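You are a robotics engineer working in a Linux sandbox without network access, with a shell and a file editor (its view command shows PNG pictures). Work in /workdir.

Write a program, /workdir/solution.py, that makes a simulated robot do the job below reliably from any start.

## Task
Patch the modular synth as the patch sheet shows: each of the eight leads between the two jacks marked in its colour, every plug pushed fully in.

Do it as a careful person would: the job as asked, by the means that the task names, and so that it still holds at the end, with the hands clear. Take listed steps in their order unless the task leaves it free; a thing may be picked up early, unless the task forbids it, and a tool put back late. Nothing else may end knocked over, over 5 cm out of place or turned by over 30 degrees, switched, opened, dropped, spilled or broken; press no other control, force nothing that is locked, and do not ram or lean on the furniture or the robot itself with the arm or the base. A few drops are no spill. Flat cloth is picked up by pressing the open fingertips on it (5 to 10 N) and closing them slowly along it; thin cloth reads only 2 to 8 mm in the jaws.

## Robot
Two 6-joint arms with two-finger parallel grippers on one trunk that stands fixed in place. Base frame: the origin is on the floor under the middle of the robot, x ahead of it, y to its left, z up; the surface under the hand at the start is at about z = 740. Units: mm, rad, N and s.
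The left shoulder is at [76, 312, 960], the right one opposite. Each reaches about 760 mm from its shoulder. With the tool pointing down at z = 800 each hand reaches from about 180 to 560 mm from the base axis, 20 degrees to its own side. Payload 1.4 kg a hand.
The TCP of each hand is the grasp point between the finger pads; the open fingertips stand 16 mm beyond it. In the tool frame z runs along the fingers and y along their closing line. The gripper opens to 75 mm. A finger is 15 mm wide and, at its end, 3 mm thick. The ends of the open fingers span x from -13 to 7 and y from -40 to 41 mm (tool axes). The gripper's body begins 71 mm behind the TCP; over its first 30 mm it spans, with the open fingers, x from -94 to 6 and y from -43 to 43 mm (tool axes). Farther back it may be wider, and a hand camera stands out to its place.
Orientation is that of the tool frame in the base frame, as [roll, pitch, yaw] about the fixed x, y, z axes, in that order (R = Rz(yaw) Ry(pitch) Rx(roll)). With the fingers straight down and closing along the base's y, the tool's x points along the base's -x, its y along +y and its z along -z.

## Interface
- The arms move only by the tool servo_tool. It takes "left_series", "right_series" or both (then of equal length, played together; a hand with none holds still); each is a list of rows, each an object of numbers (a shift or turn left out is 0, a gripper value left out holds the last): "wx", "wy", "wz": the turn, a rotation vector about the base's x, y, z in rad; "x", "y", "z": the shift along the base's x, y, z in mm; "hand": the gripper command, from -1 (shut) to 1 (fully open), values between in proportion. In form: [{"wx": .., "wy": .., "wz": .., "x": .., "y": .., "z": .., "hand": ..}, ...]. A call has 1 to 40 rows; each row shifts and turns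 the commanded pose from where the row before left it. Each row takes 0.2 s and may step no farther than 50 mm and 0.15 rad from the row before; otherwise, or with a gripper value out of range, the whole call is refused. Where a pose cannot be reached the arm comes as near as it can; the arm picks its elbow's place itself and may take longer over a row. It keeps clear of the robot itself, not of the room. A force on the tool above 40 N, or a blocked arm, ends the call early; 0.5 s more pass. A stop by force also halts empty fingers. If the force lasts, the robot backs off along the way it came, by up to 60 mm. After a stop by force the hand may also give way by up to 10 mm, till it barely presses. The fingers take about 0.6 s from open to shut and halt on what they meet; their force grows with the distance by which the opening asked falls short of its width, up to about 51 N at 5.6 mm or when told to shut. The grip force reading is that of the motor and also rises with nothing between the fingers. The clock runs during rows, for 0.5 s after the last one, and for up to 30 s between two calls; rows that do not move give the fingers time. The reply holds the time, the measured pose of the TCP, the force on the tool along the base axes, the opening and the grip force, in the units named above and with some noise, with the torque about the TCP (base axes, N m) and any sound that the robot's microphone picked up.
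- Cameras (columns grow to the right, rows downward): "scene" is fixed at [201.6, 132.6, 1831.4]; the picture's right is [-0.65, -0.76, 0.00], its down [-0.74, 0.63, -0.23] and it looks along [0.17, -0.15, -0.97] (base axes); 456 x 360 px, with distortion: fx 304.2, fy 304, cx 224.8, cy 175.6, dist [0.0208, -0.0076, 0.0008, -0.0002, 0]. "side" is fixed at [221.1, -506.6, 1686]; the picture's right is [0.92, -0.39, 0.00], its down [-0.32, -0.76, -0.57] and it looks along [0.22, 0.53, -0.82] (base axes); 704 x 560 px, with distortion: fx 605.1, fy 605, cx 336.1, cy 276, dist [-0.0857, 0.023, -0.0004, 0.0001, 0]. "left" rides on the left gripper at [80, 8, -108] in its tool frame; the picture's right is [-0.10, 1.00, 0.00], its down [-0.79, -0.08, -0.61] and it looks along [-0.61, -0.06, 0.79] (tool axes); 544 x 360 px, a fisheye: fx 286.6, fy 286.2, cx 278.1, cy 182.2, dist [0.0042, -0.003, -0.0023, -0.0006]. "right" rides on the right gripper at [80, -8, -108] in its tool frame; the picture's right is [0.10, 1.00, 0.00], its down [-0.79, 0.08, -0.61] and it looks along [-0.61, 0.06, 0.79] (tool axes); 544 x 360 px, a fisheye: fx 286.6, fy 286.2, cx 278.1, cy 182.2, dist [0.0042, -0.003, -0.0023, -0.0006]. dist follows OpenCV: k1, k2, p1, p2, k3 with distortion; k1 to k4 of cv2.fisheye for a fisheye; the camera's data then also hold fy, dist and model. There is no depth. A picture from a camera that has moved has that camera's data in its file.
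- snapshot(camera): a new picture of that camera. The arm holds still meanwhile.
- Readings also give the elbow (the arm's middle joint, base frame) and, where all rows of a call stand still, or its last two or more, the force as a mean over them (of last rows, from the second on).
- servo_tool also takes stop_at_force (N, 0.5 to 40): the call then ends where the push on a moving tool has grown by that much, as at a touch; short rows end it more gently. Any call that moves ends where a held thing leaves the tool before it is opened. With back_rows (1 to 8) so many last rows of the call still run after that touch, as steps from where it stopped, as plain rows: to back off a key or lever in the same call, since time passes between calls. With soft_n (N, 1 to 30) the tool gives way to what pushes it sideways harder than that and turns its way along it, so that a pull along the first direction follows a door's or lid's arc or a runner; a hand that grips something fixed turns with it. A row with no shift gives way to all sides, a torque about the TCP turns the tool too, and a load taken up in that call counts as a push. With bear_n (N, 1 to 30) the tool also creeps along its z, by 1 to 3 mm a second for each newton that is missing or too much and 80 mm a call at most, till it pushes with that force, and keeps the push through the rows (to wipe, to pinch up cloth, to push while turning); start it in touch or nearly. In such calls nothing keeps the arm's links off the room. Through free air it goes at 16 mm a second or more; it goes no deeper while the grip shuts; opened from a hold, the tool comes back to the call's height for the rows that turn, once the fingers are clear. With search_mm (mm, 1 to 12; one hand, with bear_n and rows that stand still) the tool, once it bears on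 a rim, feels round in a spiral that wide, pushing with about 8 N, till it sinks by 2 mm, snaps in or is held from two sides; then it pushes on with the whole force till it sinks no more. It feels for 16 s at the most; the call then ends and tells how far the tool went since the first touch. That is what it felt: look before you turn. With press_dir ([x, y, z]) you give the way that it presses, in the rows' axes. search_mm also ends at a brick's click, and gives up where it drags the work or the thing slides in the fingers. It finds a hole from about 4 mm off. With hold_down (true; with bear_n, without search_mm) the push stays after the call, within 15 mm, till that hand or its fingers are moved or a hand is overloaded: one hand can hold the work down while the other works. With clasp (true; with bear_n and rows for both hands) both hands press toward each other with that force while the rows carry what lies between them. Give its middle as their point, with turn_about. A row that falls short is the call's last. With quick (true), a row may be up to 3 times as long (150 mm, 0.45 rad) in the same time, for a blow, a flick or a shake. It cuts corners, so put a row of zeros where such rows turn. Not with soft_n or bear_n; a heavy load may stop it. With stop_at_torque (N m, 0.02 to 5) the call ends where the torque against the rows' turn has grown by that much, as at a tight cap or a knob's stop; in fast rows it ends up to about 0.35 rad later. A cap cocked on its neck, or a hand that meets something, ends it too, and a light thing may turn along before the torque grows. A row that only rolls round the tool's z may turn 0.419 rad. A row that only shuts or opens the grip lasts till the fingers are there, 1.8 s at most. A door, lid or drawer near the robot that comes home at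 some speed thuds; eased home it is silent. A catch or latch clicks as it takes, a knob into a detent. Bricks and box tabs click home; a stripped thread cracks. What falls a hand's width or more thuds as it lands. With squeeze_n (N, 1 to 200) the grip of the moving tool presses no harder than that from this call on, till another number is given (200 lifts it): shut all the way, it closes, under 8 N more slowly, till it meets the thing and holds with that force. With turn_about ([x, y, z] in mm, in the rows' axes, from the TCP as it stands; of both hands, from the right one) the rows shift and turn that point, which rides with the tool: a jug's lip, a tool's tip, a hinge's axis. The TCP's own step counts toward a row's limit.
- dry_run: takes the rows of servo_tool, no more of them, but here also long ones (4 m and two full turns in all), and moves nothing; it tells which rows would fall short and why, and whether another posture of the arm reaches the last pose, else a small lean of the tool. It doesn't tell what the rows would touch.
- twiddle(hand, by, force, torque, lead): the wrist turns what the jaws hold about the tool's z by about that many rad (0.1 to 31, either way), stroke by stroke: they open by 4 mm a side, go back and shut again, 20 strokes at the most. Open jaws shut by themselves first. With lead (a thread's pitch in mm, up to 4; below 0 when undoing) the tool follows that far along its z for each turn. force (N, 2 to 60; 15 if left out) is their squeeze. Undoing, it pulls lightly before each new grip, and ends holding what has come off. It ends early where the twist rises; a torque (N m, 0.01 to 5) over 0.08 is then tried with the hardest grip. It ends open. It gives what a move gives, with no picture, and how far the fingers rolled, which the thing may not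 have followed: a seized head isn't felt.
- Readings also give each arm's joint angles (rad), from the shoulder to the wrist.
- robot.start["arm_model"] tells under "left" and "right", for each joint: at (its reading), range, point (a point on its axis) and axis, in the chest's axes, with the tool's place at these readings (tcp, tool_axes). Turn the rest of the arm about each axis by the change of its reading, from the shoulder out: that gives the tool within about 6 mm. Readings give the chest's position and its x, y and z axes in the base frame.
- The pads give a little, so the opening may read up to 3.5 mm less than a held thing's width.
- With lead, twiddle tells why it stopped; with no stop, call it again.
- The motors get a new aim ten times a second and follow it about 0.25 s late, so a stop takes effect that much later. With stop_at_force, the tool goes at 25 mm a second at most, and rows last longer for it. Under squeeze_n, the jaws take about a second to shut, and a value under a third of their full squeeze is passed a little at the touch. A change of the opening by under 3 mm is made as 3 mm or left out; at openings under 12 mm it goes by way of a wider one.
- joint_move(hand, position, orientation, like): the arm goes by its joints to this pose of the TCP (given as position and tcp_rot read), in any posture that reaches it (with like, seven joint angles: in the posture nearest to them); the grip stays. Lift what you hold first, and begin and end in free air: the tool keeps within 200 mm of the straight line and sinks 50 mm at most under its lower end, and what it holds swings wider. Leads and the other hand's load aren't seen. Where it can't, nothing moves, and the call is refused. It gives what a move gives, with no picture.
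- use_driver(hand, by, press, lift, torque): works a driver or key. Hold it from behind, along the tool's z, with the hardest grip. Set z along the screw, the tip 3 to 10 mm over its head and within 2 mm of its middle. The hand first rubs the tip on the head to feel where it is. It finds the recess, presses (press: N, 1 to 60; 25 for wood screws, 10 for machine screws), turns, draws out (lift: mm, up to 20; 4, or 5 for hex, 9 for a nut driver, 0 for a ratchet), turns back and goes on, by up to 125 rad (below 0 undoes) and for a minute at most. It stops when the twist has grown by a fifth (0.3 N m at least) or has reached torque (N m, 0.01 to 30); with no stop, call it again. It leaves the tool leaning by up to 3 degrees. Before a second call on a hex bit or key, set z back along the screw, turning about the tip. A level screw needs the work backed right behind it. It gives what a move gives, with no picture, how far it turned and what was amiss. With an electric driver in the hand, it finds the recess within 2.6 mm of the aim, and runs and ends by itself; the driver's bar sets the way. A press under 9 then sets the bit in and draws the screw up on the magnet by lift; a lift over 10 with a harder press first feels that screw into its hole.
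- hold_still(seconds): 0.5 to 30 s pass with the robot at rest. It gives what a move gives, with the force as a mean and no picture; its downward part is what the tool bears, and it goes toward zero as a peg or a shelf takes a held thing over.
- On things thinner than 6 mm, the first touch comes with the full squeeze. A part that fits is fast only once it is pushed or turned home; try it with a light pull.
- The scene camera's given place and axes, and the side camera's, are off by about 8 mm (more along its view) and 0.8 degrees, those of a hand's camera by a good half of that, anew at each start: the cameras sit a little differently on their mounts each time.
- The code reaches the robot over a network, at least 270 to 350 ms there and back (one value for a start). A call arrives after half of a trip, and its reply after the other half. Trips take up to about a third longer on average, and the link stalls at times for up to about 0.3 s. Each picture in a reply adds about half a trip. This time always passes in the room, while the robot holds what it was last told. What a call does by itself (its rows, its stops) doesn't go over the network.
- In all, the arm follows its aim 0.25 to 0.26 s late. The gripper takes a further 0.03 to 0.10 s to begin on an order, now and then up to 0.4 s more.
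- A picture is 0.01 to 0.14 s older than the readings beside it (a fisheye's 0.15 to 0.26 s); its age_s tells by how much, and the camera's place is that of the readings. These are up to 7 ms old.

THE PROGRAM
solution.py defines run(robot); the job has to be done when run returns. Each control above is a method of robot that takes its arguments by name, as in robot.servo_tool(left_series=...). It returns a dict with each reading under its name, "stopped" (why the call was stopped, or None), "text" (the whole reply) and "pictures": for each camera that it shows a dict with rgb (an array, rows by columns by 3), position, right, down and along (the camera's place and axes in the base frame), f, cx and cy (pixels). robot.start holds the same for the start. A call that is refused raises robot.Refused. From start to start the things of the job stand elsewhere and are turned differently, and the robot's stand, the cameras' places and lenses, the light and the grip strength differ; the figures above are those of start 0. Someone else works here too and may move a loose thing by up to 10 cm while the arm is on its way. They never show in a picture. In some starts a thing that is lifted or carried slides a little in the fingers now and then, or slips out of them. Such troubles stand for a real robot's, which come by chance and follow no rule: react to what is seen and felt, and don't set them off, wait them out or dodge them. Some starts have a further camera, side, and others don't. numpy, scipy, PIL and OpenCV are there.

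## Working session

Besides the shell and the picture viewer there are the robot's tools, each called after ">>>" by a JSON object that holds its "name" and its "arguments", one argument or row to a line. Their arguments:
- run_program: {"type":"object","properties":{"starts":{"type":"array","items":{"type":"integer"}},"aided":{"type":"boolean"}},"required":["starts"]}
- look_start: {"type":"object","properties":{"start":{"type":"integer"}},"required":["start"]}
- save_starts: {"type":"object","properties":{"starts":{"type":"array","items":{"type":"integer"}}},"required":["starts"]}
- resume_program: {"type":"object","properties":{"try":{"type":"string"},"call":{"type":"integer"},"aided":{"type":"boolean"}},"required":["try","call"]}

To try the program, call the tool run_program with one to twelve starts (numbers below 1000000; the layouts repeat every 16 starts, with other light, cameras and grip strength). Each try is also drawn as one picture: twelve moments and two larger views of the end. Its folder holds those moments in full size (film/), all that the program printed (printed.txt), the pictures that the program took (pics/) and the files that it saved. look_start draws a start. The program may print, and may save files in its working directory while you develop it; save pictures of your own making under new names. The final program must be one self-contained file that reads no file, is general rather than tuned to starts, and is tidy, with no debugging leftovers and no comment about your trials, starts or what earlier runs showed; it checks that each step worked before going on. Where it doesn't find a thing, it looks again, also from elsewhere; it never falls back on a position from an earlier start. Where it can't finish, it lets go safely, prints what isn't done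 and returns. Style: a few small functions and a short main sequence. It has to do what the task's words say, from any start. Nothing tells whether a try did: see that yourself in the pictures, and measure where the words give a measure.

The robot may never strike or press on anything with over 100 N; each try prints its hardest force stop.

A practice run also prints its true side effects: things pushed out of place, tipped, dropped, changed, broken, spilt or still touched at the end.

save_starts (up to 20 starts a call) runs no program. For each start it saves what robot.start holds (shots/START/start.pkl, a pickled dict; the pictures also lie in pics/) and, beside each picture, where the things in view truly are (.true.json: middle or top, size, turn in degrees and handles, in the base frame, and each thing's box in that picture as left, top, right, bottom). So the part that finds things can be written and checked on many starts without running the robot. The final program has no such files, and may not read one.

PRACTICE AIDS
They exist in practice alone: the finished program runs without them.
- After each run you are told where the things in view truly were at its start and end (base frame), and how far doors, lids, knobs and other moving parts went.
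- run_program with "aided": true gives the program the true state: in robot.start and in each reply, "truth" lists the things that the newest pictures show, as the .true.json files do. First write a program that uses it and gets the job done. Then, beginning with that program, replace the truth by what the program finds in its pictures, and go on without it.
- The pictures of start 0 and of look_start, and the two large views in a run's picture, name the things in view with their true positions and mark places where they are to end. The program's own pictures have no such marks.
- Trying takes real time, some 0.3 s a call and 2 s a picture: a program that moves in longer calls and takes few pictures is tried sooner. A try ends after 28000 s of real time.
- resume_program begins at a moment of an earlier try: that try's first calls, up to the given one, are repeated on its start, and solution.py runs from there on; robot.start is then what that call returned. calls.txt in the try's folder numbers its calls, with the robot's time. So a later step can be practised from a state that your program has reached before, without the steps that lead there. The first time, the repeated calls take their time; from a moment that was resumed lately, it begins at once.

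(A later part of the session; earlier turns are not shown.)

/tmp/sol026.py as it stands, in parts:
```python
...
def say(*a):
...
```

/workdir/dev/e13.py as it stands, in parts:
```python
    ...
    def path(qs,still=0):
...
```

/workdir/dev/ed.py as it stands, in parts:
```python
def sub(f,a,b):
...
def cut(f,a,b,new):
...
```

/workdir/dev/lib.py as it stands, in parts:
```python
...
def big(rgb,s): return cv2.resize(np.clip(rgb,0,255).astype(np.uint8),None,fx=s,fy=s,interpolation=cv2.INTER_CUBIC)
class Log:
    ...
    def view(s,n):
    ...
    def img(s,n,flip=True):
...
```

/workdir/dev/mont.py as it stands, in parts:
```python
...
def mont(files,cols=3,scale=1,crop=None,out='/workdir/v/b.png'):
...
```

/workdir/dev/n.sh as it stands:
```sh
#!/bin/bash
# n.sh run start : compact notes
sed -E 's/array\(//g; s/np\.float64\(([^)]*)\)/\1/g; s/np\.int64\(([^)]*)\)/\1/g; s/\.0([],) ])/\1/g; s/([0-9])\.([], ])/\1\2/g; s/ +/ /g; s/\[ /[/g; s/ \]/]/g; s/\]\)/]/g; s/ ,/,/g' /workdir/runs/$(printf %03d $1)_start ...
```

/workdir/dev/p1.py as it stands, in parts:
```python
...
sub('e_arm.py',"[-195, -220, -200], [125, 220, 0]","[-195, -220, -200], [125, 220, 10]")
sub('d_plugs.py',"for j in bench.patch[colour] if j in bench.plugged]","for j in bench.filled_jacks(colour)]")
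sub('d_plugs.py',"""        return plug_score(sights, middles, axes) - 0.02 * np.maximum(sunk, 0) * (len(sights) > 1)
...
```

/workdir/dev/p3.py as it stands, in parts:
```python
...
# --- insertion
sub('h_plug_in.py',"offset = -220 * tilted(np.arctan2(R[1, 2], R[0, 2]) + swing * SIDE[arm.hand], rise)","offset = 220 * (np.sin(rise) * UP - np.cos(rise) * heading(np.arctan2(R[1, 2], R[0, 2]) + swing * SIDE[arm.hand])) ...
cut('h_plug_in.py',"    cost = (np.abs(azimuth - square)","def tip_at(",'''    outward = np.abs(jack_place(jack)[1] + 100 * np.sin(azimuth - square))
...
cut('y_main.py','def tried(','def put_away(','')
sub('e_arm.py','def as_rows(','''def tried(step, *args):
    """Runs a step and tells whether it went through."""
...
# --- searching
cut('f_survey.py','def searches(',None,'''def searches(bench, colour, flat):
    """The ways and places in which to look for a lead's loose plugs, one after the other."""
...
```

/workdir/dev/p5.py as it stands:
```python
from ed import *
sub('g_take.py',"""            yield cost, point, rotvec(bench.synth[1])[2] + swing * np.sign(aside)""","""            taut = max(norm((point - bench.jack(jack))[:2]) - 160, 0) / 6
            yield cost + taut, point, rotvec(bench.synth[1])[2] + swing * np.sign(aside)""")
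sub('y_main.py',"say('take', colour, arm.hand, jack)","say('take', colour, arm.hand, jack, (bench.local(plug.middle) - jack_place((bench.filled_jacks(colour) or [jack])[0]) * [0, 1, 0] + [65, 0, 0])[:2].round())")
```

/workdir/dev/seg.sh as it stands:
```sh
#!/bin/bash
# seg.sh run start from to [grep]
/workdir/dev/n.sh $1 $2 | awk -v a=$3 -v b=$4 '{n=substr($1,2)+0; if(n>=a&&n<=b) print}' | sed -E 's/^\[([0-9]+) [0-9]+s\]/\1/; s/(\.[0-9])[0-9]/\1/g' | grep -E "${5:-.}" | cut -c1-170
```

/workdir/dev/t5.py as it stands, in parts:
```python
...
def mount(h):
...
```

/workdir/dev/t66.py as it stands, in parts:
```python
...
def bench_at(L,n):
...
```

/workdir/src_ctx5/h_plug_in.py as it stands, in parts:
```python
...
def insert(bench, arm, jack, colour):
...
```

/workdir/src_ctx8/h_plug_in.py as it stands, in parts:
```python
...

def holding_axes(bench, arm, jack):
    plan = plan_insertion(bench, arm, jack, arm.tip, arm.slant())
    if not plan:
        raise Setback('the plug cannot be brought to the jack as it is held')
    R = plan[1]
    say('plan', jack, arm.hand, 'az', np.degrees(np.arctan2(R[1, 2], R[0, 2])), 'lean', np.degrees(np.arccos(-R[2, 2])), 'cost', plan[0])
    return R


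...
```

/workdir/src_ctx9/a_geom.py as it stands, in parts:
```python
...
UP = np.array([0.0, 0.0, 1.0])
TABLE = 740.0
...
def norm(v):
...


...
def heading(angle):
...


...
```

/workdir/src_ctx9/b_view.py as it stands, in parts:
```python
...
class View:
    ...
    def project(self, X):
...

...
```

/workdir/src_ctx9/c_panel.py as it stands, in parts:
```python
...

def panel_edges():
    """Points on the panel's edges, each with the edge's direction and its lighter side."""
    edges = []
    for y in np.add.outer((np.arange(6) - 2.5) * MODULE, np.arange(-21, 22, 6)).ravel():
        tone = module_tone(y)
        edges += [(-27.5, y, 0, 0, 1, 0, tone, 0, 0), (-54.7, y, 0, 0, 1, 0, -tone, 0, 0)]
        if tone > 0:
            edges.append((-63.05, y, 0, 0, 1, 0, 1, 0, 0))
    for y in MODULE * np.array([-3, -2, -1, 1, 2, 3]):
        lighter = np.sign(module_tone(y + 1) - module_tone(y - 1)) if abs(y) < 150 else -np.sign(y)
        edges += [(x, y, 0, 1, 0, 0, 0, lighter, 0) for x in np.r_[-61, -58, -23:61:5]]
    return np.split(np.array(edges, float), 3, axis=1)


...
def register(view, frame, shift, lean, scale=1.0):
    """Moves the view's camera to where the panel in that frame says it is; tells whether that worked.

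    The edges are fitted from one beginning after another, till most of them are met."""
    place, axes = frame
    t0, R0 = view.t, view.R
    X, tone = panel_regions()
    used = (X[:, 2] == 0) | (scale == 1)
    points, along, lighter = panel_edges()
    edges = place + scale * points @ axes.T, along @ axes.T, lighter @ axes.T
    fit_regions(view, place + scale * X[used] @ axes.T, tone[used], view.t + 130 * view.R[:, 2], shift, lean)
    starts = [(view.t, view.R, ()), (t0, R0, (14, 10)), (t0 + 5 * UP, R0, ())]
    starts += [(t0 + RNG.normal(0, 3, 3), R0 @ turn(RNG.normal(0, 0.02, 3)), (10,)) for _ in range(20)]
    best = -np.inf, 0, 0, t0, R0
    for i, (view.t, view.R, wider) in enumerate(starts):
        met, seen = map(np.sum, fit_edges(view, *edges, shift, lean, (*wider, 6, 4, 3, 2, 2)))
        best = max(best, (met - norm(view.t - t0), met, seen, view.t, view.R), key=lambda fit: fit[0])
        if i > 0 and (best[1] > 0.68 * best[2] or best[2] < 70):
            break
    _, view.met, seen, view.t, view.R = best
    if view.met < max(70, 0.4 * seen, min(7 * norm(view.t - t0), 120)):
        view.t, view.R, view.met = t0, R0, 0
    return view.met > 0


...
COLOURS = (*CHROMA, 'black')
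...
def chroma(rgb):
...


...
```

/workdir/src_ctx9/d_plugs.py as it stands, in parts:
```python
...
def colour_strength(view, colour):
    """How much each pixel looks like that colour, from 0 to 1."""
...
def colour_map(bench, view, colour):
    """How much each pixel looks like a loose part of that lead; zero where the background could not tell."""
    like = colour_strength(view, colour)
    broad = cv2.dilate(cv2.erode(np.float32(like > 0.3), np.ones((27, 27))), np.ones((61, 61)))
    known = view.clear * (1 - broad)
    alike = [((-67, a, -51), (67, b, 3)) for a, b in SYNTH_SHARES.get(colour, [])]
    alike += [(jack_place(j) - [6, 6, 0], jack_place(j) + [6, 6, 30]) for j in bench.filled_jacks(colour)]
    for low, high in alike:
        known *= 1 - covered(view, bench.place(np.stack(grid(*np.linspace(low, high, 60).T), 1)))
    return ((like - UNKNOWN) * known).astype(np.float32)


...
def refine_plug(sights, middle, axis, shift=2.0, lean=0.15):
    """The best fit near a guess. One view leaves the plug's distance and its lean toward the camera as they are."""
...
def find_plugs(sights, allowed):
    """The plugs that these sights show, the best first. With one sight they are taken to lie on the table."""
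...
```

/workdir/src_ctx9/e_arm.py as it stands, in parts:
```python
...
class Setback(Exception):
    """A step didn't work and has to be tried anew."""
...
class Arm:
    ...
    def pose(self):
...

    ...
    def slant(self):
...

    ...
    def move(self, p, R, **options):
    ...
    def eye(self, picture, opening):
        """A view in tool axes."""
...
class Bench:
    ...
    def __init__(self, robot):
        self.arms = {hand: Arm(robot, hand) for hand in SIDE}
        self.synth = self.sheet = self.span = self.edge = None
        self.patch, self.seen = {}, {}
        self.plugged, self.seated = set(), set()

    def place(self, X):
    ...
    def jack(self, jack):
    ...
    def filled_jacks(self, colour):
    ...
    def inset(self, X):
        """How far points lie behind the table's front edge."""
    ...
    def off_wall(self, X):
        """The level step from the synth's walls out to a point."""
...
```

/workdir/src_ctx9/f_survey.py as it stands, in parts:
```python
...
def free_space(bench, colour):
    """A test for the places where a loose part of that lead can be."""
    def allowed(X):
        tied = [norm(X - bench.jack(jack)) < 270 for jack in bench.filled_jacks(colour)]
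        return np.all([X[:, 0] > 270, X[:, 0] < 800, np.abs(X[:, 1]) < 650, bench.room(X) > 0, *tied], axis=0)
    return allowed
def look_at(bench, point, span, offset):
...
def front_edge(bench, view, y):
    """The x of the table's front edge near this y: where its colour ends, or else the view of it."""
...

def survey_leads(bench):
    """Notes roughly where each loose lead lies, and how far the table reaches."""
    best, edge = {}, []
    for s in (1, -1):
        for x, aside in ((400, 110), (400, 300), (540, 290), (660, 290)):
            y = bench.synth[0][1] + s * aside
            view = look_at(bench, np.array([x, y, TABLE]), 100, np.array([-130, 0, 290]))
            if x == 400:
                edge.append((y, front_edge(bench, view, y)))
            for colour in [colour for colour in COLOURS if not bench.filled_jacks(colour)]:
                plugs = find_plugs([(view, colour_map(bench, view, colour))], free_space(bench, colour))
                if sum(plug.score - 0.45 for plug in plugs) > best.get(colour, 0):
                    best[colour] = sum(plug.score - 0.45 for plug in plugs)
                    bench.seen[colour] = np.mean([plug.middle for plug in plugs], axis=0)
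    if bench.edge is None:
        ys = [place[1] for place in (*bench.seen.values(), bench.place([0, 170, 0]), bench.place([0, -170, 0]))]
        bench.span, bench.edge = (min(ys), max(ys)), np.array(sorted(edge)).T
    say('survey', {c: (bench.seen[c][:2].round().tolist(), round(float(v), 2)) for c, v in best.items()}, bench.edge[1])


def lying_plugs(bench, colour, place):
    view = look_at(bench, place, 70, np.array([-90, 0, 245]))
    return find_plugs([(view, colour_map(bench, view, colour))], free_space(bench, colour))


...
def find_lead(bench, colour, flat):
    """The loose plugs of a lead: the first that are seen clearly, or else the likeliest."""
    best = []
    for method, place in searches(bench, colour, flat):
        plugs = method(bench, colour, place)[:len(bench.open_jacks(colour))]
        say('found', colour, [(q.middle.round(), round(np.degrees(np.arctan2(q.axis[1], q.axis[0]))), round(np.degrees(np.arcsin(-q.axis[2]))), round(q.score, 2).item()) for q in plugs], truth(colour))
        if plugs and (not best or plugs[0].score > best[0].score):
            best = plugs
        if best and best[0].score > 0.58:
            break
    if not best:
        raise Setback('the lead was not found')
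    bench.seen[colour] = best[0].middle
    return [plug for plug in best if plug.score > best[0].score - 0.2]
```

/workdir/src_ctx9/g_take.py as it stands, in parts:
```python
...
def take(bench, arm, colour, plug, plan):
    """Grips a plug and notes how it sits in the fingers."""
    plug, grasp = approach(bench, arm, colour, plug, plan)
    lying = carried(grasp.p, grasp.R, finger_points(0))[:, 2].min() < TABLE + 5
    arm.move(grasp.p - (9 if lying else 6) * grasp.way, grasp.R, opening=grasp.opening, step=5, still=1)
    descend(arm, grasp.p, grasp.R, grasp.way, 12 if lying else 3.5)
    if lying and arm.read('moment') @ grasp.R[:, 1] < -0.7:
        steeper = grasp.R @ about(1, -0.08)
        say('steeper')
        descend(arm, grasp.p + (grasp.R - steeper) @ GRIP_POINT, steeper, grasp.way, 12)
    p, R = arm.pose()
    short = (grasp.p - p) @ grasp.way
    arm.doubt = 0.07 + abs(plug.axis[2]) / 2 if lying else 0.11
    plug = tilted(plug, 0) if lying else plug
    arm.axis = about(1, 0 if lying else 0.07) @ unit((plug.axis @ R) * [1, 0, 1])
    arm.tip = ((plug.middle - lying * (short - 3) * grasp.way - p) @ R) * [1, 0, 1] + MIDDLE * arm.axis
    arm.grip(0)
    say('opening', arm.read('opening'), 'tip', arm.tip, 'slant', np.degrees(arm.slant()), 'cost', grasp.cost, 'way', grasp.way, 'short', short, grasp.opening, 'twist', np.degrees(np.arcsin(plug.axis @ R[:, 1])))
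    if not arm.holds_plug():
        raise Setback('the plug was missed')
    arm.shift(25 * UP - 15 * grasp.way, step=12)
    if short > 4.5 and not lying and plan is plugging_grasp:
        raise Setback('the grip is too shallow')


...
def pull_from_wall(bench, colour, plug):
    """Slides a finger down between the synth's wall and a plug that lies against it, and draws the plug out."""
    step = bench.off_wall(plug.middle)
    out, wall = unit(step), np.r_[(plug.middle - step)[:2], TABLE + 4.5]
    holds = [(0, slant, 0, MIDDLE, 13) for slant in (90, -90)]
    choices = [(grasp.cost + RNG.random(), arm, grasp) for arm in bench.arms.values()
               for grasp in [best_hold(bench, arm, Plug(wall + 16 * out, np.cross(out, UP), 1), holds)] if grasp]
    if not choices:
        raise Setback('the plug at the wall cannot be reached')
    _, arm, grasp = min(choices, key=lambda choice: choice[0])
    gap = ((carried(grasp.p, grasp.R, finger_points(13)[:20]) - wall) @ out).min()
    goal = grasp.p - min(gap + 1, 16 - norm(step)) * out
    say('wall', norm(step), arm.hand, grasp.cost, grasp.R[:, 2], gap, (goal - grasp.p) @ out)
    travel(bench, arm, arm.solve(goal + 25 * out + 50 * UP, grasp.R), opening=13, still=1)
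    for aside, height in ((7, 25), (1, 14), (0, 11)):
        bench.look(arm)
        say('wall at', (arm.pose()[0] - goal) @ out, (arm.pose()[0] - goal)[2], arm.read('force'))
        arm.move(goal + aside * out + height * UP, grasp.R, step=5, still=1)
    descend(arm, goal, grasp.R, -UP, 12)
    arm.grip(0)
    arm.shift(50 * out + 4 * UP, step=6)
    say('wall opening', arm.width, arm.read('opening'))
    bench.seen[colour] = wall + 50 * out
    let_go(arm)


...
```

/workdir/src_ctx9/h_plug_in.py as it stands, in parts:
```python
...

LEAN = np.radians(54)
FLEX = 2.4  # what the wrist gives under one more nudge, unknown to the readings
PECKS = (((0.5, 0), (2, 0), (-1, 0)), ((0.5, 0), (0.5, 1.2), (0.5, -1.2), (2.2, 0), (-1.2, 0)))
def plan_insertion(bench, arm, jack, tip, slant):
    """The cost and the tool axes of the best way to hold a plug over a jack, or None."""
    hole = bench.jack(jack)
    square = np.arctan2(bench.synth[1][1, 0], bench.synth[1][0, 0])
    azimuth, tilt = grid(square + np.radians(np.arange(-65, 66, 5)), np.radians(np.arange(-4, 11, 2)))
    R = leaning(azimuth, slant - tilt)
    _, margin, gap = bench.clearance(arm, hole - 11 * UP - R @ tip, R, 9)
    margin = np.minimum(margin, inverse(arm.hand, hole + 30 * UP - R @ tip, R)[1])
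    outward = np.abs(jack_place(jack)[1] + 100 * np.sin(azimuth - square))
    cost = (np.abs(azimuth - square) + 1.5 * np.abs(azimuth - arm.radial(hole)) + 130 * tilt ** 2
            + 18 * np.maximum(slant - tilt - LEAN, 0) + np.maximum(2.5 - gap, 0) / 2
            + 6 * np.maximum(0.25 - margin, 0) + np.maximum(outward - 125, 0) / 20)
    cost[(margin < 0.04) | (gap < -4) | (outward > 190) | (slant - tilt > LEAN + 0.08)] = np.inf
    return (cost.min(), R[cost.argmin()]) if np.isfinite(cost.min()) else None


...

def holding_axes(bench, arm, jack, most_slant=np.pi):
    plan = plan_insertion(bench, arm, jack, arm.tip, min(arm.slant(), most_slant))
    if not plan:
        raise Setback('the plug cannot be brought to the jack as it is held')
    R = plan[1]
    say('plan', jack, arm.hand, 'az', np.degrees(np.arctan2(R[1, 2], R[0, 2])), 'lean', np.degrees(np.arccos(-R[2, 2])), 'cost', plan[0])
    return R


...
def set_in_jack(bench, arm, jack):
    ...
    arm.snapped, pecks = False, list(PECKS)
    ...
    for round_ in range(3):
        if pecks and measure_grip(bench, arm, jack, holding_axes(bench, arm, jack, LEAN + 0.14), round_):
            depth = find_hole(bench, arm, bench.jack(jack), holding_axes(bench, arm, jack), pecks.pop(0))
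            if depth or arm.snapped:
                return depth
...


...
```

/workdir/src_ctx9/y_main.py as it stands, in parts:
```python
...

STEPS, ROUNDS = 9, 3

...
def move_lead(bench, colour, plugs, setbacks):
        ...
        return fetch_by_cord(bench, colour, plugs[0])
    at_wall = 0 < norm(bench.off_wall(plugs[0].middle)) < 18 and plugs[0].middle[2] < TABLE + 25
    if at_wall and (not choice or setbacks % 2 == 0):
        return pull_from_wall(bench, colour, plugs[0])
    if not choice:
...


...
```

```bash
cd /workdir; for d in runs/02[5-9]_start*; do r=$(basename $d); [ -f $d/notes.txt ] || continue; echo -n "$r "; grep -h "survey" $d/notes.txt | head -1 | sed -E 's/.*\} //' | tr '\n' ' ';  grep -h "survey" $d/notes.txt | head -1 | grep -oE "\(\[[0-9]+" | tr -d '([' | sort -n | head -1; done; for s in "28 24" "29 35"; do dev/seg.sh $s 0 3000 "wall" ; done; grep -l "wall at" runs/02*/notes.txt
```

```text
025_start1 [300. 290. 280. 275.] 358
025_start10 [345. 345. 345. 350.] 400
025_start5 [285. 285. 290. 295.] 360
025_start7 [285. 280. 280. 285.] 338
026_start16 [300. 295. 295. 290.] 352
026_start18 [300. 300. 300. 305.] 361
026_start19 [285. 285. 290. 300.] 328
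026_start22 [340. 340. 340. 340.] 384
027_start24 [360. 350. 340. 330.] 381
027_start25 [290. 285. 280. 280.] 357
027_start27 [295. 295. 295. 300.] 381
027_start29 [300. 295. 290. 285.] 355
028_start24 029_start28 [285. 285. 285. 290.] 355
029_start30 [345. 340. 340. 345.] 332
029_start31 [295. 295. 290. 290.] 360
029_start34 [300. 300. 300. 305.] 360
029_start35 [285. 290. 290. 300.] 329
029_start37 [290. 285. 290. 295.] 363
029_start39 [285. 280. 280. 280.] 335
029_start42 [345. 345. 345. 350.] 400
7 wall 6.1 right 5.0 [0.3 -0.0 -0.9] 5.6 -6.6
9 wall at 24.0 51.2 [-0.8 -1 0.9]
11 wall at 7.7 25.3 [-1.7 -0.7 0.8]
13 wall at 3.2 13.4 [-4.3 -0.9 1.4]
19 wall opening 7.9 7.9
1364 wall 16.2 right 4.9 [0.3 0.0 -0.9] 5.6 0.2
1366 wall at 23.4 53.4 [-0.2 0.7 1.2]
1368 wall at 7.6 23.8 [-1.7 -1.7 1.2]
1370 wall at 2.0 14.7 [-6.1 -2.5 9.3]
1374 wall opening 0 0.0
1381 wall 17.1 right 4.9 [0.3 0.0 -0.9] 5.6 1.1
1383 wall at 22.1 50.5 [0 -0.1 0.9]
1385 wall at 9.3 23.3 [-1.6 -0.5 0.4]
1387 wall at 1.3 14.1 [-1.7 0.1 1.2]
1391 wall opening 0 0.0
runs/028_start24/notes.txt
runs/029_start28/notes.txt
runs/029_start30/notes.txt
runs/029_start35/notes.txt
```

```bash
cd /workdir; dev/seg.sh 29 35 1280 1420 "found|wall|reloc|SETB|take|opening|DONE"; dev/seg.sh 29 28 0 3000 "wall" ; dev/seg.sh 29 42 1300 3000 "found|wall|reloc|SETB|take|opening|DONE|lay|survey|STOP|heard.*th" | head -70
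```

```text
1359 DONE pink (1, 11) True
1364 found pink [([444, -142, 744], 171, 0, 0.9)] []
1364 wall 16.2 right 4.9 [0.3 0.0 -0.9] 5.6 0.2
1366 wall at 23.4 53.4 [-0.2 0.7 1.2]
1368 wall at 7.6 23.8 [-1.7 -1.7 1.2]
1370 wall at 2.0 14.7 [-6.1 -2.5 9.3]
1374 wall opening 0 0.0
1381 found pink [([443, -141, 744], 174, 0, 0.9)] []
1381 wall 17.1 right 4.9 [0.3 0.0 -0.9] 5.6 1.1
1383 wall at 22.1 50.5 [0 -0.1 0.9]
1385 wall at 9.3 23.3 [-1.6 -0.5 0.4]
1387 wall at 1.3 14.1 [-1.7 0.1 1.2]
1391 wall opening 0 0.0
1398 found pink [([441, -142, 744], 175, 0, 0.9)] []
1398 relocate pink left
1411 SETBACK next_step ['pink'] a move was stopped
1419 found pink [([435, -138, 744], 173, 0, 0.9)] []
1419 relocate pink left
646 wall 13.9 right 5.0 [0.3 -0.0 -0.9] 5.6 -2.0
648 wall at 25.7 50.6 [-0.8 -0.9 1.5]
650 wall at 6.2 24.1 [-1.9 1.1 0.1]
652 wall at 2.3 13.5 [-2.5 -0.8 0.5]
658 wall opening 8.5 8.3
1311 found black [] []
1323 found black [] []
1323 SETBACK next_step ['black'] the lead was not found
1335 found black [] []
1347 found black [] []
1359 found black [] []
1367 found black [] []
1379 found black [] []
1391 found black [] []
1391 SETBACK next_step ['black'] the lead was not found
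1405 found black [] []
1417 found black [] []
1429 found black [] []
1437 found black [] []
1449 found black [] []
1461 found black [] []
1461 SETBACK next_step ['black'] the lead was not found
1473 found black [] []
1485 found black [] []
1497 found black [] []
1505 found black [] []
1517 found black [] []
1529 found black [] []
1529 SETBACK next_step ['black'] the lead was not found
1543 found black [] []
1555 found black [] []
1567 found black [] []
1575 found black [] []
1587 found black [] []
1599 found black [] []
1599 SETBACK next_step ['black'] the lead was not found
1602 found pink [([380, 157, 744], -97, 0, 0.9), ([424, 155, 744], -93, 0, 0.9)] []
1602 take pink left (0, 6) [-48 184]
1614 opening 8.7 tip [16.9 0 29.3] slant 53.9 cost 1.0 way [-0 0 -1] short 2.6 16 twist 0.1
1660 SETBACK next_step ['pink'] the hole was not found
1661 lay [411.6 155.7 744.5] -110.0 -0 4.7
1677 found pink [([410, 161, 748], -134, 8, 0.8)] []
1677 take pink left (0, 6) [-63 190]
1689 opening 8.4 tip [14.5 0 27.1] slant 54.5 cost 1.0 way [-0 0 -1] short 2.4 16 twist 0.1
1780 DONE pink (0, 6) True
1788 found pink [([452, -18, 764], 168, 46, 0.7)] []
1788 relocate pink right
1800 opening 8.4 tip [22.4 0 5.6] slant 94.2 cost 0.3 way [0.7 -0.0 -0.6] short -4.4 22 twist -0.5
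1801 lay [376.0 -129.2 744.5] -74.8 0 4.2
1815 found pink [([386, -120, 744], -119, 0, 0.8)] []
1815 take pink right (1, 11) [-85 -91]
1827 opening 8.7 tip [15.2 0 27.6] slant 54.6 cost 3.9 way [-0 0 -1] short 2.9 26 twist 20.0
1885 DONE pink (1, 11) True
1897 found black [] []
1909 found black [] []
1921 found black [([454, -28, 749], 85, 20, 0.5)] []
1929 found black [([456, -32, 744], 100, 0, 0.5)] []
1941 found black [] []
1953 found black [] []
1953 take black right (1, 10) [-18 57]
1958 STOP stopped in row 4 (right hand): the force on the tool passed its limit at 46 N (the readings are from after the stop); the commanded pose is now the me
1958 SETBACK next_step ['black'] a move was stopped
1973 found black [([456, -31, 744], 98, 0, 0.5)] []
1985 found black [] []
1997 found black [] []
2005 found black [] []
2017 found black [] []
2029 found black [] []
2029 relocate black right
2040 opening 13.2 tip [20.4 0 0.9] slant 133.6 cost 13.5 way [0 0 -1] short 4.5 55.5 twist 49.5
2040 SETBACK next_step ['black'] the plug was missed
2057 found black [([451, -23, 744], 113, 0, 0.5)] []
2069 found black [([451, -23, 744], 114, 0, 0.5)] []
2069 relocate black left
2081 opening 8.4 tip [21.0 0 5.0] slant 121.6 cost 7.7 way [0.1 0.0 -0.9] short 2.1 22 twist 0.2
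```

```bash
cd /workdir; dev/seg.sh 29 42 1180 1312 "found|wall|reloc|SETB|take|opening|DONE|lay|survey|STOP|heard.*th"; dev/seg.sh 29 42 2081 2400 "found|wall|reloc|SETB|take|opening|DONE|lay|survey|STOP|heard.*th"; cat > dev/t95.py <<'E'
from t66 import *
L=Log(sys.argv[1]); c=sys.argv[2]; a,b=map(int,sys.argv[3:5]); ims=[]
for n in [n for n in L.snaps if a<=n<=b][:4]:
    v=L.view(n); m=colour_map(bench_at(L,n),v,c); ims+=[L.img(n),np.dstack([np.clip((m[::-1,::-1]+.3)*255,0,255)]*3).astype(np.uint8)]
mont(ims,2)
E
cd dev; python t95.py 29:42 black 1300 1311
```

```text
1185 found black [] []
1185 SETBACK next_step ['black'] the lead was not found
1197 found black [] []
1209 found black [] []
1221 found black [] []
1229 found black [] []
1241 found black [] []
1253 found black [] []
1253 SETBACK next_step ['black'] the lead was not found
1267 found black [] []
1279 found black [] []
1291 found black [] []
1299 found black [] []
1311 found black [] []
2081 opening 8.4 tip [21.0 0 5.0] slant 121.6 cost 7.7 way [0.1 0.0 -0.9] short 2.1 22 twist 0.2
2082 lay [397.0 45.4 744.5] 74.1 0 9.0
2100 found black [([402, 43, 744], 109, 0, 0.7)] []
2100 take black left (1, 10) [-70 128]
2111 opening 8.7 tip [15.0 0 26.3] slant 57.1 cost 6.1 way [0 0 -1] short 2.9 34 twist -35.7
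2155 SETBACK next_step ['black'] the hole was not found
2156 lay [397.0 45.4 744.5] 74.1 -0 8.0
2177 found black [([403, 37, 749], 98, 17, 0.6)] []
2177 take black right (1, 10) [-69 121]
2188 opening 8.4 tip [15.1 0 26.6] slant 56.4 cost 5.9 way [0.1 0.0 -0.9] short 4.2 16 twist 1.3
2245 DONE black (1, 10) True
```

View /workdir/v/b.png

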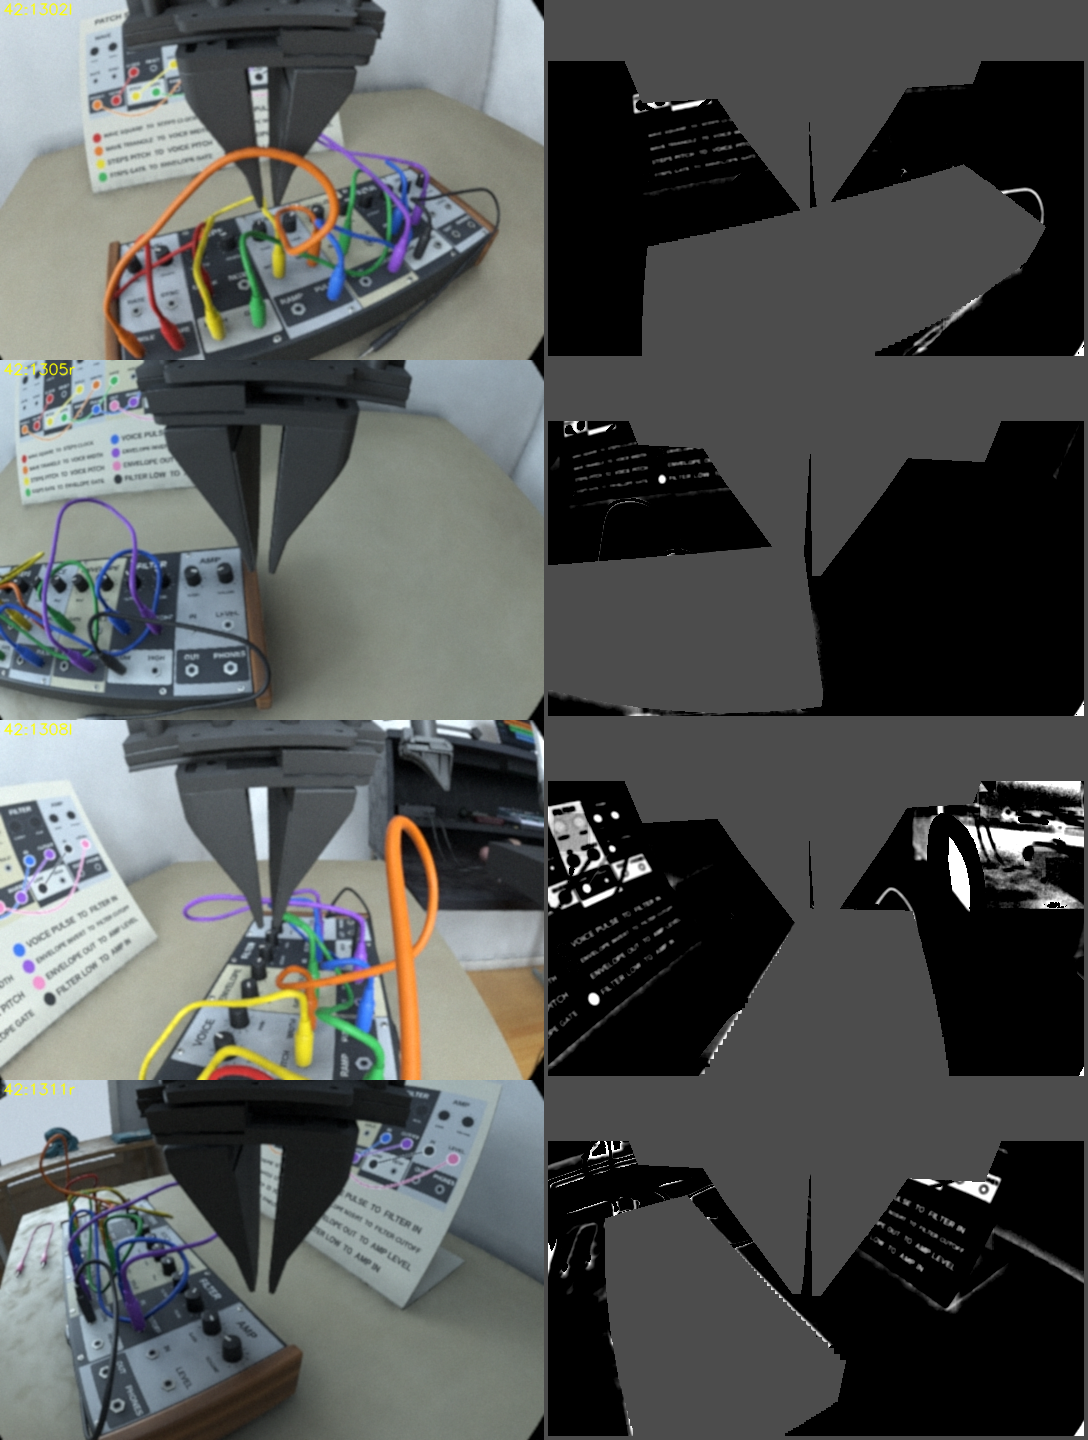

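```bash
cd /workdir/dev; cat > t95.py <<'E'
from t66 import *
L=Log(sys.argv[1]); c=sys.argv[2]; ns=list(map(int,sys.argv[3].split(','))); P=np.array(eval(sys.argv[4]),float); ims=[]
for n in ns:
    n=min(L.snaps,key=lambda k:abs(k-n))
    v=L.view(n); m=colour_map(bench_at(L,n),v,c); u=v.project(P); print(n,v.met,u,v.t)
    cr=lambda im:big(cv2.getRectSubPix(im,(90,70),tuple(map(float,u)))[::-1,::-1],3)
    ims+=[cr(v.rgb),cr(np.dstack([np.clip((m+.3)*255,0,255)]*3).astype(np.float32))]
mont(ims,4)
E
python t95.py 29:42 black 1188,1191,1194,1197,1200,1203,1206,1209 "[456,-31,744]"
```

```text
1188 128 [216.43 133.22] [250.87  56.31 929.49]
1191 142 [436.05 140.31] [ 274.41 -189.99  976.2 ]
1194 124 [249.35 108.09] [381.65  88.52 964.48]
1197 147 [430.   167.28] [ 355.1  -231.27  997.95]
1200 157 [200.34  90.31] [345.83  32.21 956.41]
1203 136 [459.09  96.3 ] [ 329.9  -191.39  947.96]
1206 157 [202.36  64.15] [424.05  93.94 962.54]
1209 161 [432.74 152.96] [ 459.59 -253.06  955.11]
```

View /workdir/v/b.png

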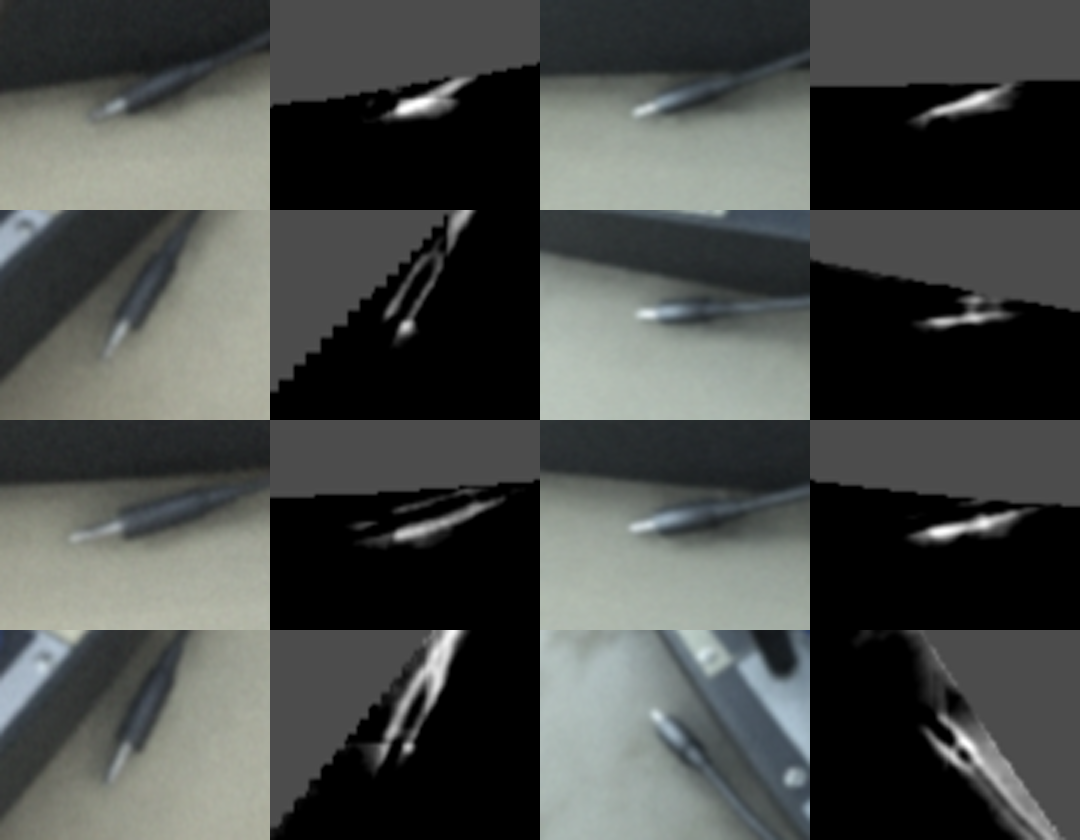

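```bash
cd /workdir/dev; cat > t96.py <<'E'
from t66 import *
import lib,itertools
def variant(k,tint=0.25,span=0.45):
    def cs(view,colour):
        rgb=cv2.GaussianBlur(view.rgb,(0,0),.6); light=rgb.mean(2)
        around=cv2.morphologyEx(light,cv2.MORPH_CLOSE,np.ones((27,27)))
        s=(np.clip((0.85-light/(around+1))/span,0,1)*(norm(chroma(rgb)-view.white)<tint)).astype(np.float32)
        return cv2.morphologyEx(s,cv2.MORPH_CLOSE,cv2.getStructuringElement(cv2.MORPH_ELLIPSE,(k,k))) if k else s
    return cs
L=Log('29:42'); ns=[1188,1191,1194,1197,1200,1203,1206,1209]; b=bench_at(L,1188)
for args in [(0,),(5,),(7,),(7,.35),(7,.35,.35),(9,.35,.35),(0,.35,.35)]:
    lib.colour_strength=variant(*args); out=[]
    S={n:(v,colour_map(b,v,'black')) for n in ns for v in [L.view(n)]}
    for i,j in [(1191,1188),(1194,1191),(1197,1194),(1197,1188),(1203,1200),(1206,1203),(1209,1206)]:
        p=refine_plug([S[i],S[j]],np.array([456,-31,745.]),heading(np.radians(100)))
        out.append(round(p.score,2))
    print(args,np.array(out),p.middle.round(1))
E
python t96.py
```

```text
(0,) [0.23 0.22 0.25 0.25 0.27 0.34 0.39] [457.1 -38.2 746.4]
(5,) [0.23 0.24 0.26 0.24 0.27 0.35 0.4 ] [457.1 -36.9 745.9]
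(7,) [0.23 0.24 0.27 0.25 0.27 0.35 0.4 ] [457.3 -36.  745. ]
(7, 0.35) [0.24 0.24 0.26 0.25 0.27 0.34 0.4 ] [457.2 -37.1 745.7]
(7, 0.35, 0.35) [0.28 0.31 0.35 0.31 0.34 0.43 0.49] [457.2 -35.8 745.1]
(9, 0.35, 0.35) [0.31 0.29 0.33 0.33 0.33 0.41 0.44] [457.  -36.6 745.7]
(0, 0.35, 0.35) [0.35 0.29 0.32 0.3  0.33 0.42 0.46] [457.1 -35.7 745.2]
```

```bash
cd /workdir/dev; cat > t96.py <<'E'
from t66 import *
import lib,itertools
cs0=lib.colour_strength
def variant(g,k):
    def cs(view,colour):
        s=np.minimum(g*cs0(view,colour),1).astype(np.float32)
        return cv2.morphologyEx(s,cv2.MORPH_CLOSE,cv2.getStructuringElement(cv2.MORPH_ELLIPSE,(k,k))) if k else s
    return cs
f=lambda ps:[(p.middle.round().astype(int).tolist(),round(np.degrees(np.arctan2(p.axis[1],p.axis[0]))),round(np.degrees(np.arcsin(-p.axis[2]))),round(float(p.score),2)) for p in ps[:1]]
L=Log('29:42'); ns=[1188,1191,1194,1197,1200,1203,1206,1209]; b=bench_at(L,1188)
M=Log('29:30'); bm=bench_at(M,1357)
for args in [(1.6,0),(2,0),(2,5),(2.6,0),(2.6,5),(4,0)]:
    lib.colour_strength=variant(*args); out=[]
    S={n:(v,colour_map(b,v,'black')) for n in ns for v in [L.view(n)]}
    for i,j in [(1191,1188),(1194,1191),(1197,1194),(1203,1200),(1206,1203),(1209,1206)]:
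        out+=f(find_plugs([S[i],S[j]],free_space(b,'black')))or['-']
    print(args,*out)
    print('   pink',*[f(find_plugs([(v,colour_map(bm,v,'pink'))],lambda X:free_space(bm,'pink')(X)&(bm.inset(X)>5))) for n in (18,20,1355,1357,1359,1361,1364,1366) for v in [M.view(n)]])
E
python t96.py
```

```text
(1.6, 0) - - - - - -
   pink [([402, 201, 744], -96, 0, 0.57)] [([363, 198, 744], -89, 0, 0.72)] [([409, 200, 744], -88, 0, 0.8)] [([410, 197, 744], -88, 0, 0.74)] [([409, 199, 744], -87, 0, 0.54)] [] [] []
(2, 0) ([456, -49, 744], -76, 0, 0.51) - - - ([457, -32, 744], 96, 0, 0.5) -
   pink [([402, 201, 744], -88, 0, 0.64)] [([403, 198, 744], -88, 0, 0.81)] [([409, 200, 744], -89, 0, 0.89)] [([410, 197, 744], -90, 0, 0.84)] [([409, 199, 744], -87, 0, 0.64)] [] [] []
(2, 5) - - - - ([457, -32, 744], 96, 0, 0.52) ([457, -35, 744], 99, 0, 0.55)
   pink [([402, 201, 744], -90, 0, 0.64)] [([403, 198, 744], -88, 0, 0.81)] [([409, 200, 744], -89, 0, 0.89)] [([410, 197, 744], -90, 0, 0.84)] [([409, 199, 744], -87, 0, 0.65)] [] [] [([542, 142, 744], -117, 0, 0.51)]
(2.6, 0) - - ([460, -43, 744], -67, 0, 0.51) - ([457, -32, 744], 95, 0, 0.53) -
   pink [([402, 201, 744], -90, 0, 0.67)] [([403, 198, 744], -90, 0, 0.91)] [([409, 200, 744], -89, 0, 0.94)] [([410, 197, 744], -88, 0, 0.91)] [([410, 199, 744], -90, 0, 0.75)] [] [] []
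(2.6, 5) ([456, -45, 744], -74, 0, 0.52) - ([458, -37, 747], 94, 13, 0.54) - ([457, -32, 744], 96, 0, 0.54) ([457, -35, 744], 99, 0, 0.53)
   pink [([402, 201, 744], -90, 0, 0.67)] [([403, 198, 744], -89, 0, 0.91)] [([409, 200, 744], -89, 0, 0.94)] [([410, 197, 744], -88, 0, 0.91)] [([410, 199, 744], -90, 0, 0.76)] [] [] [([541, 142, 744], -116, 0, 0.55)]
(4, 0) ([456, -49, 744], -79, 0, 0.66) ([459, -43, 744], -67, 0, 0.5) ([459, -43, 745], 89, 14, 0.53) ([450, -32, 744], 112, 0, 0.52) ([694, 24, 816], -28, 28, 0.57) -
   pink [([402, 201, 744], -93, 0, 0.68)] [([403, 198, 744], -90, 0, 0.98)] [([409, 199, 744], -89, 0, 0.95)] [([371, 197, 744], -88, 0, 0.97)] [([410, 199, 744], -90, 0, 0.82)] [([719, -323, 744], -120, 0, 0.58)] [] []
```

```bash
cd /workdir; dev/seg.sh 29 42 930 1186 "found|wall|reloc|SETB|take|opening|DONE|lay|survey|STOP|heard.*th"; for d in runs/02[5-9]_start*; do r=$(basename $d); r1=${r:0:3}; s=${r#*start}; echo -n "$r1:$s "; dev/n.sh $((10#$r1)) $s | grep -E "take black|relocate black|found black" | sed -E 's/.*take black (.)[a-z]* \([^)]*\) (\[.*\])/T\1\2/; s/.*relocate.*/R/; s/.*found black \[\].*/-/; s/.*found black \[\(\[[^]]*\], [-0-9]+, ([-0-9]+), (0\.[0-9]+).*/\2(\1)/' | head -22 | tr '\n' ' '; echo; done
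```

```text
946 DONE purple (1, 9) True
953 found purple [([451, -124, 772], -158, 43, 0.7)] []
953 take purple right (0, 7) [-20 -12]
965 opening 8.1 tip [18.5 0 29.1] slant 56.7 cost 3.7 way [0.7 -0.0 -0.6] short 3.0 28 twist 1.1
1015 DONE purple (0, 7) True
1017 found black [([646, -237, 744], 96, 0, 0.7), ([686, -233, 744], 94, 0, 0.6)] []
1017 relocate black right
1029 opening 8.7 tip [16.0 0 25.9] slant 59.2 cost 5.9 way [0.0 -0.0 -1] short 4.4 25.7 twist -21.2
1030 lay [445 -249.2 744.5] -82.5 25.7 11.4
1044 found black [([445, -257, 744], -52, 0, 0.7)] []
1044 take black right (0, 8) [-26 -172]
1055 opening 8.4 tip [17.1 0 29.1] slant 54.3 cost 1.1 way [0 -0 -1] short 2.1 16 twist -4.1
1117 DONE black (0, 8) True
1129 found black [] []
1141 found black [] []
1153 found black [] []
1161 found black [] []
1173 found black [] []
1185 found black [] []
1185 SETBACK next_step ['black'] the lead was not found
025:1 
025:10 0.79(0) Tr[213 -160] 0.63(29) Tl[-47 78] 
025:5 
025:7 0.75(0) Tr[82 -153] 0.69(45) Tr[-46 -22] 
026:16 0.75(0) R 0.61(0) Tr[-116 -86] 0.72(44) Tl[-46 -1] 
026:18 0.8(0) Tr[75 -229] 0.68(33) Tr[-64 64] - 0.62(20) 0.51(26) 0.66(17) R 0.51(32) 0.52(23) - - 0.6(30) - 0.59(19) Tl[126 -5] 0.58(43) - 0.51(45) - - 
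026:19 0.76(0) Tr[40 -204] 0.76(10) R 0.71(11) Tl[-65 105] 0.68(11) Tl[-54 110] 0.75(16) Tl[-55 106] 0.69(47) Tr[-40 94] 
026:22 0.77(0) Tr[65 -187] 0.64(28) Tr[-52 78] 0.76(27) Tr[-69 -74] 
027:24 0.76(0) Tr[118 -169] 0.57(32) 0.61(19) R 0.7(25) Tl[-70 -85] 
027:25 0.71(0) Tr[45 -228] 0.59(52) Tr[-27 3] 
027:27 0.75(0) Tr[93 -161] 0.67(41) Tr[-47 -13] 
027:29 0.85(0) Tr[68 -178] 0.71(50) Tr[-40 -18] 
028:24 
029:28 0.84(0) Tr[23 -177] 0.73(34) Tr[-44 55] 
029:30 0.75(0) Tr[34 -244] 0.69(38) Tr[-51 -35] 
029:31 0.79(0) Tr[62 -177] 0.7(42) Tr[-50 -19] 
029:34 0.79(0) Tr[74 -235] 0.68(36) Tr[-42 44] 
029:35 0.8(0) Tr[50 -205] 0.67(39) Tr[-40 41] 
029:37 0.76(0) Tr[76 -184] 0.65(33) Tr[-70 -23] 
029:39 0.73(0) Tr[77 -151] 0.61(36) Tr[-45 -12] 
029:42 0.72(0) R 0.75(0) Tr[-26 -172] - - - - - - - - - - - - - - - - - - 
```

```bash
cd /workdir; cat dev/ed.py; cat > /tmp/e1.py <<'E'
import sys; sys.path.insert(0,'/workdir/dev')
from ed import *
sub('c_panel.py','''def panel_edges():
    """Points on the panel's edges, each with the edge's direction and its lighter side."""''','''def panel_edges(eye):
    """Points on the panel's edges, each with the edge's direction and its lighter side.

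    To an eye beyond one of the synth's ends, the rim of the wooden cheek stands for that edge."""''')
sub('c_panel.py','''        edges += [(x, y, 0, 1, 0, 0, 0, lighter, 0) for x in np.r_[-61, -58, -23:61:5]]''','''        rim = float(abs(y) > 150 and (y - eye[1]) * lighter > eye[2] / 2)
        edges += [(x, y - rim * lighter / 2, rim, 1, 0, 0, 0, lighter, 0) for x in np.r_[-61, -58, -23:61:5]]''')
sub('c_panel.py','points, along, lighter = panel_edges()','points, along, lighter = panel_edges((t0 - place) @ axes / scale)')

sub('d_plugs.py','''    like = colour_strength(view, colour)
    broad''','''    like = colour_strength(view, colour)
    if colour in bench.faint:
        like = cv2.morphologyEx(np.minimum(2.3 * like, 1), cv2.MORPH_CLOSE, np.ones((4, 4)) if False else ROUND)
    broad''')
sub('d_plugs.py','np.ones((4, 4)) if False else ROUND','np.ones((5, 5))')
sub('e_arm.py','self.plugged, self.seated = set(), set()','self.plugged, self.seated, self.faint = set(), set(), set()')

sub('f_survey.py','''        tied = [norm(X - bench.jack(jack)) < 270 for jack in bench.filled_jacks(colour)]
''','''        tied = [norm(X - bench.jack(jack)) < 270 for jack in bench.filled_jacks(colour)] or [bench.inset(X) > 5]
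''')
cut('f_survey.py','def survey_leads(bench):','def lying_plugs','''def survey_leads(bench):
    """Notes roughly where each loose lead lies, and how far the table reaches."""
    spots = [np.array([x, bench.synth[0][1] + s * aside, TABLE])
             for s in (1, -1) for x, aside in ((400, 110), (400, 300), (540, 290), (660, 290))]
    views = [look_at(bench, spot, 100, np.array([-130, 0, 290])) for spot in spots]
    if bench.edge is None:
        bench.edge = np.array([(spots[i][1], front_edge(bench, views[i], spots[i][1])) for i in (5, 4, 0, 1)]).T
    for colour in [colour for colour in COLOURS if not bench.filled_jacks(colour)]:
        plugs = max((find_plugs([(view, colour_map(bench, view, colour))], free_space(bench, colour))
                     for view in views), key=lambda plugs: sum(plug.score - 0.45 for plug in plugs))
        if plugs:
            bench.seen[colour] = np.mean([plug.middle for plug in plugs], axis=0)
        say('survey', colour, plugs and bench.seen[colour].round(), sum(plug.score - 0.45 for plug in plugs), bench.edge[1])
    ys = [place[1] for place in (*bench.seen.values(), bench.place([0, 170, 0]), bench.place([0, -170, 0]))]
    bench.span = bench.span or (min(ys), max(ys))


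''')
sub('f_survey.py','''    """The loose plugs of a lead: the first that are seen clearly, or else the likeliest."""''','''    """The loose plugs of a lead: the first that are seen clearly, or else the likeliest.

    If there are none, the next search takes the colour to be fainter, as it is in glare or in shadow."""''')
sub('f_survey.py','''    if not best:
        raise''','''    if not best:
        bench.faint ^= {colour}
        raise''')

sub('h_plug_in.py','''LEAN = np.radians(54)
''','')
sub('h_plug_in.py','''    """The cost and the tool axes of the best way to hold a plug over a jack, or None."""''','''    """The cost and the tool axes of the best way to hold a plug over a jack, or None.

    The plug is tilted where the camera would otherwise be too low to see the panel well."""''')
sub('h_plug_in.py','np.arange(-4, 11, 2)','np.arange(-4, 13, 2)')
sub('h_plug_in.py','''    cost = (np.abs(azimuth - square)''','''    eye = R[:, 2] @ (arm.mount[0] - tip)
    cost = (np.abs(azimuth - square)''')
sub('h_plug_in.py','18 * np.maximum(slant - tilt - LEAN, 0)','(np.maximum(32 - eye, 0) / 6) ** 2')
sub('h_plug_in.py','(slant - tilt > LEAN + 0.08)','(eye < 17)')
sub('h_plug_in.py','def holding_axes(bench, arm, jack, most_slant=np.pi):','def holding_axes(bench, arm, jack):')
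sub('h_plug_in.py','min(arm.slant(), most_slant)','arm.slant()')
sub('h_plug_in.py','holding_axes(bench, arm, jack, LEAN + 0.14)','holding_axes(bench, arm, jack)')
sub('h_plug_in.py',"'cost', plan[0])","'cost', plan[0], 'eye', R[2] @ (arm.mount[0] - arm.tip))")

sub('g_take.py','''        arm.move(goal + aside * out + height * UP, grasp.R, step=5, still=1)
''','''        if aside == 0 and (arm.pose()[0] - goal) @ out > 5.5:
            raise Setback('the finger does not get behind the plug')
        arm.move(goal + aside * out + height * UP, grasp.R, step=5, still=1)
''')
sub('y_main.py','''    at_wall = 0 < norm(bench.off_wall(plugs[0].middle)) < 18 and plugs[0].middle[2] < TABLE + 25
    if at_wall and (not choice or setbacks % 2 == 0):
''','''    gap, height = norm(bench.off_wall(plugs[0].middle)), plugs[0].middle[2] - TABLE
    if 0 < gap < 18 and height < 25 and (not choice or (gap < 15 and height < 10 and setbacks % 2 == 0)):
''')
sub('y_main.py','STEPS, ROUNDS = 9, 3','STEPS, ROUNDS = 14, 3')
E
python /tmp/e1.py; grep -n "LEAN\|panel_edges" src/*.py; git diff --stat 2>/dev/null | tail -1
```

```text
def sub(f,a,b):
    f='/workdir/src/'+f; s=open(f).read(); assert s.count(a)==1,(f,a,s.count(a)); open(f,'w').write(s.replace(a,b))
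def cut(f,a,b,new):
    f='/workdir/src/'+f; s=open(f).read(); i=s.index(a); j=s.index(b,i) if b else len(s); open(f,'w').write(s[:i]+new+s[j:])
src/c_panel.py:63:def panel_edges(eye):
src/c_panel.py:103:    points, along, lighter = panel_edges((t0 - place) @ axes / scale)
```

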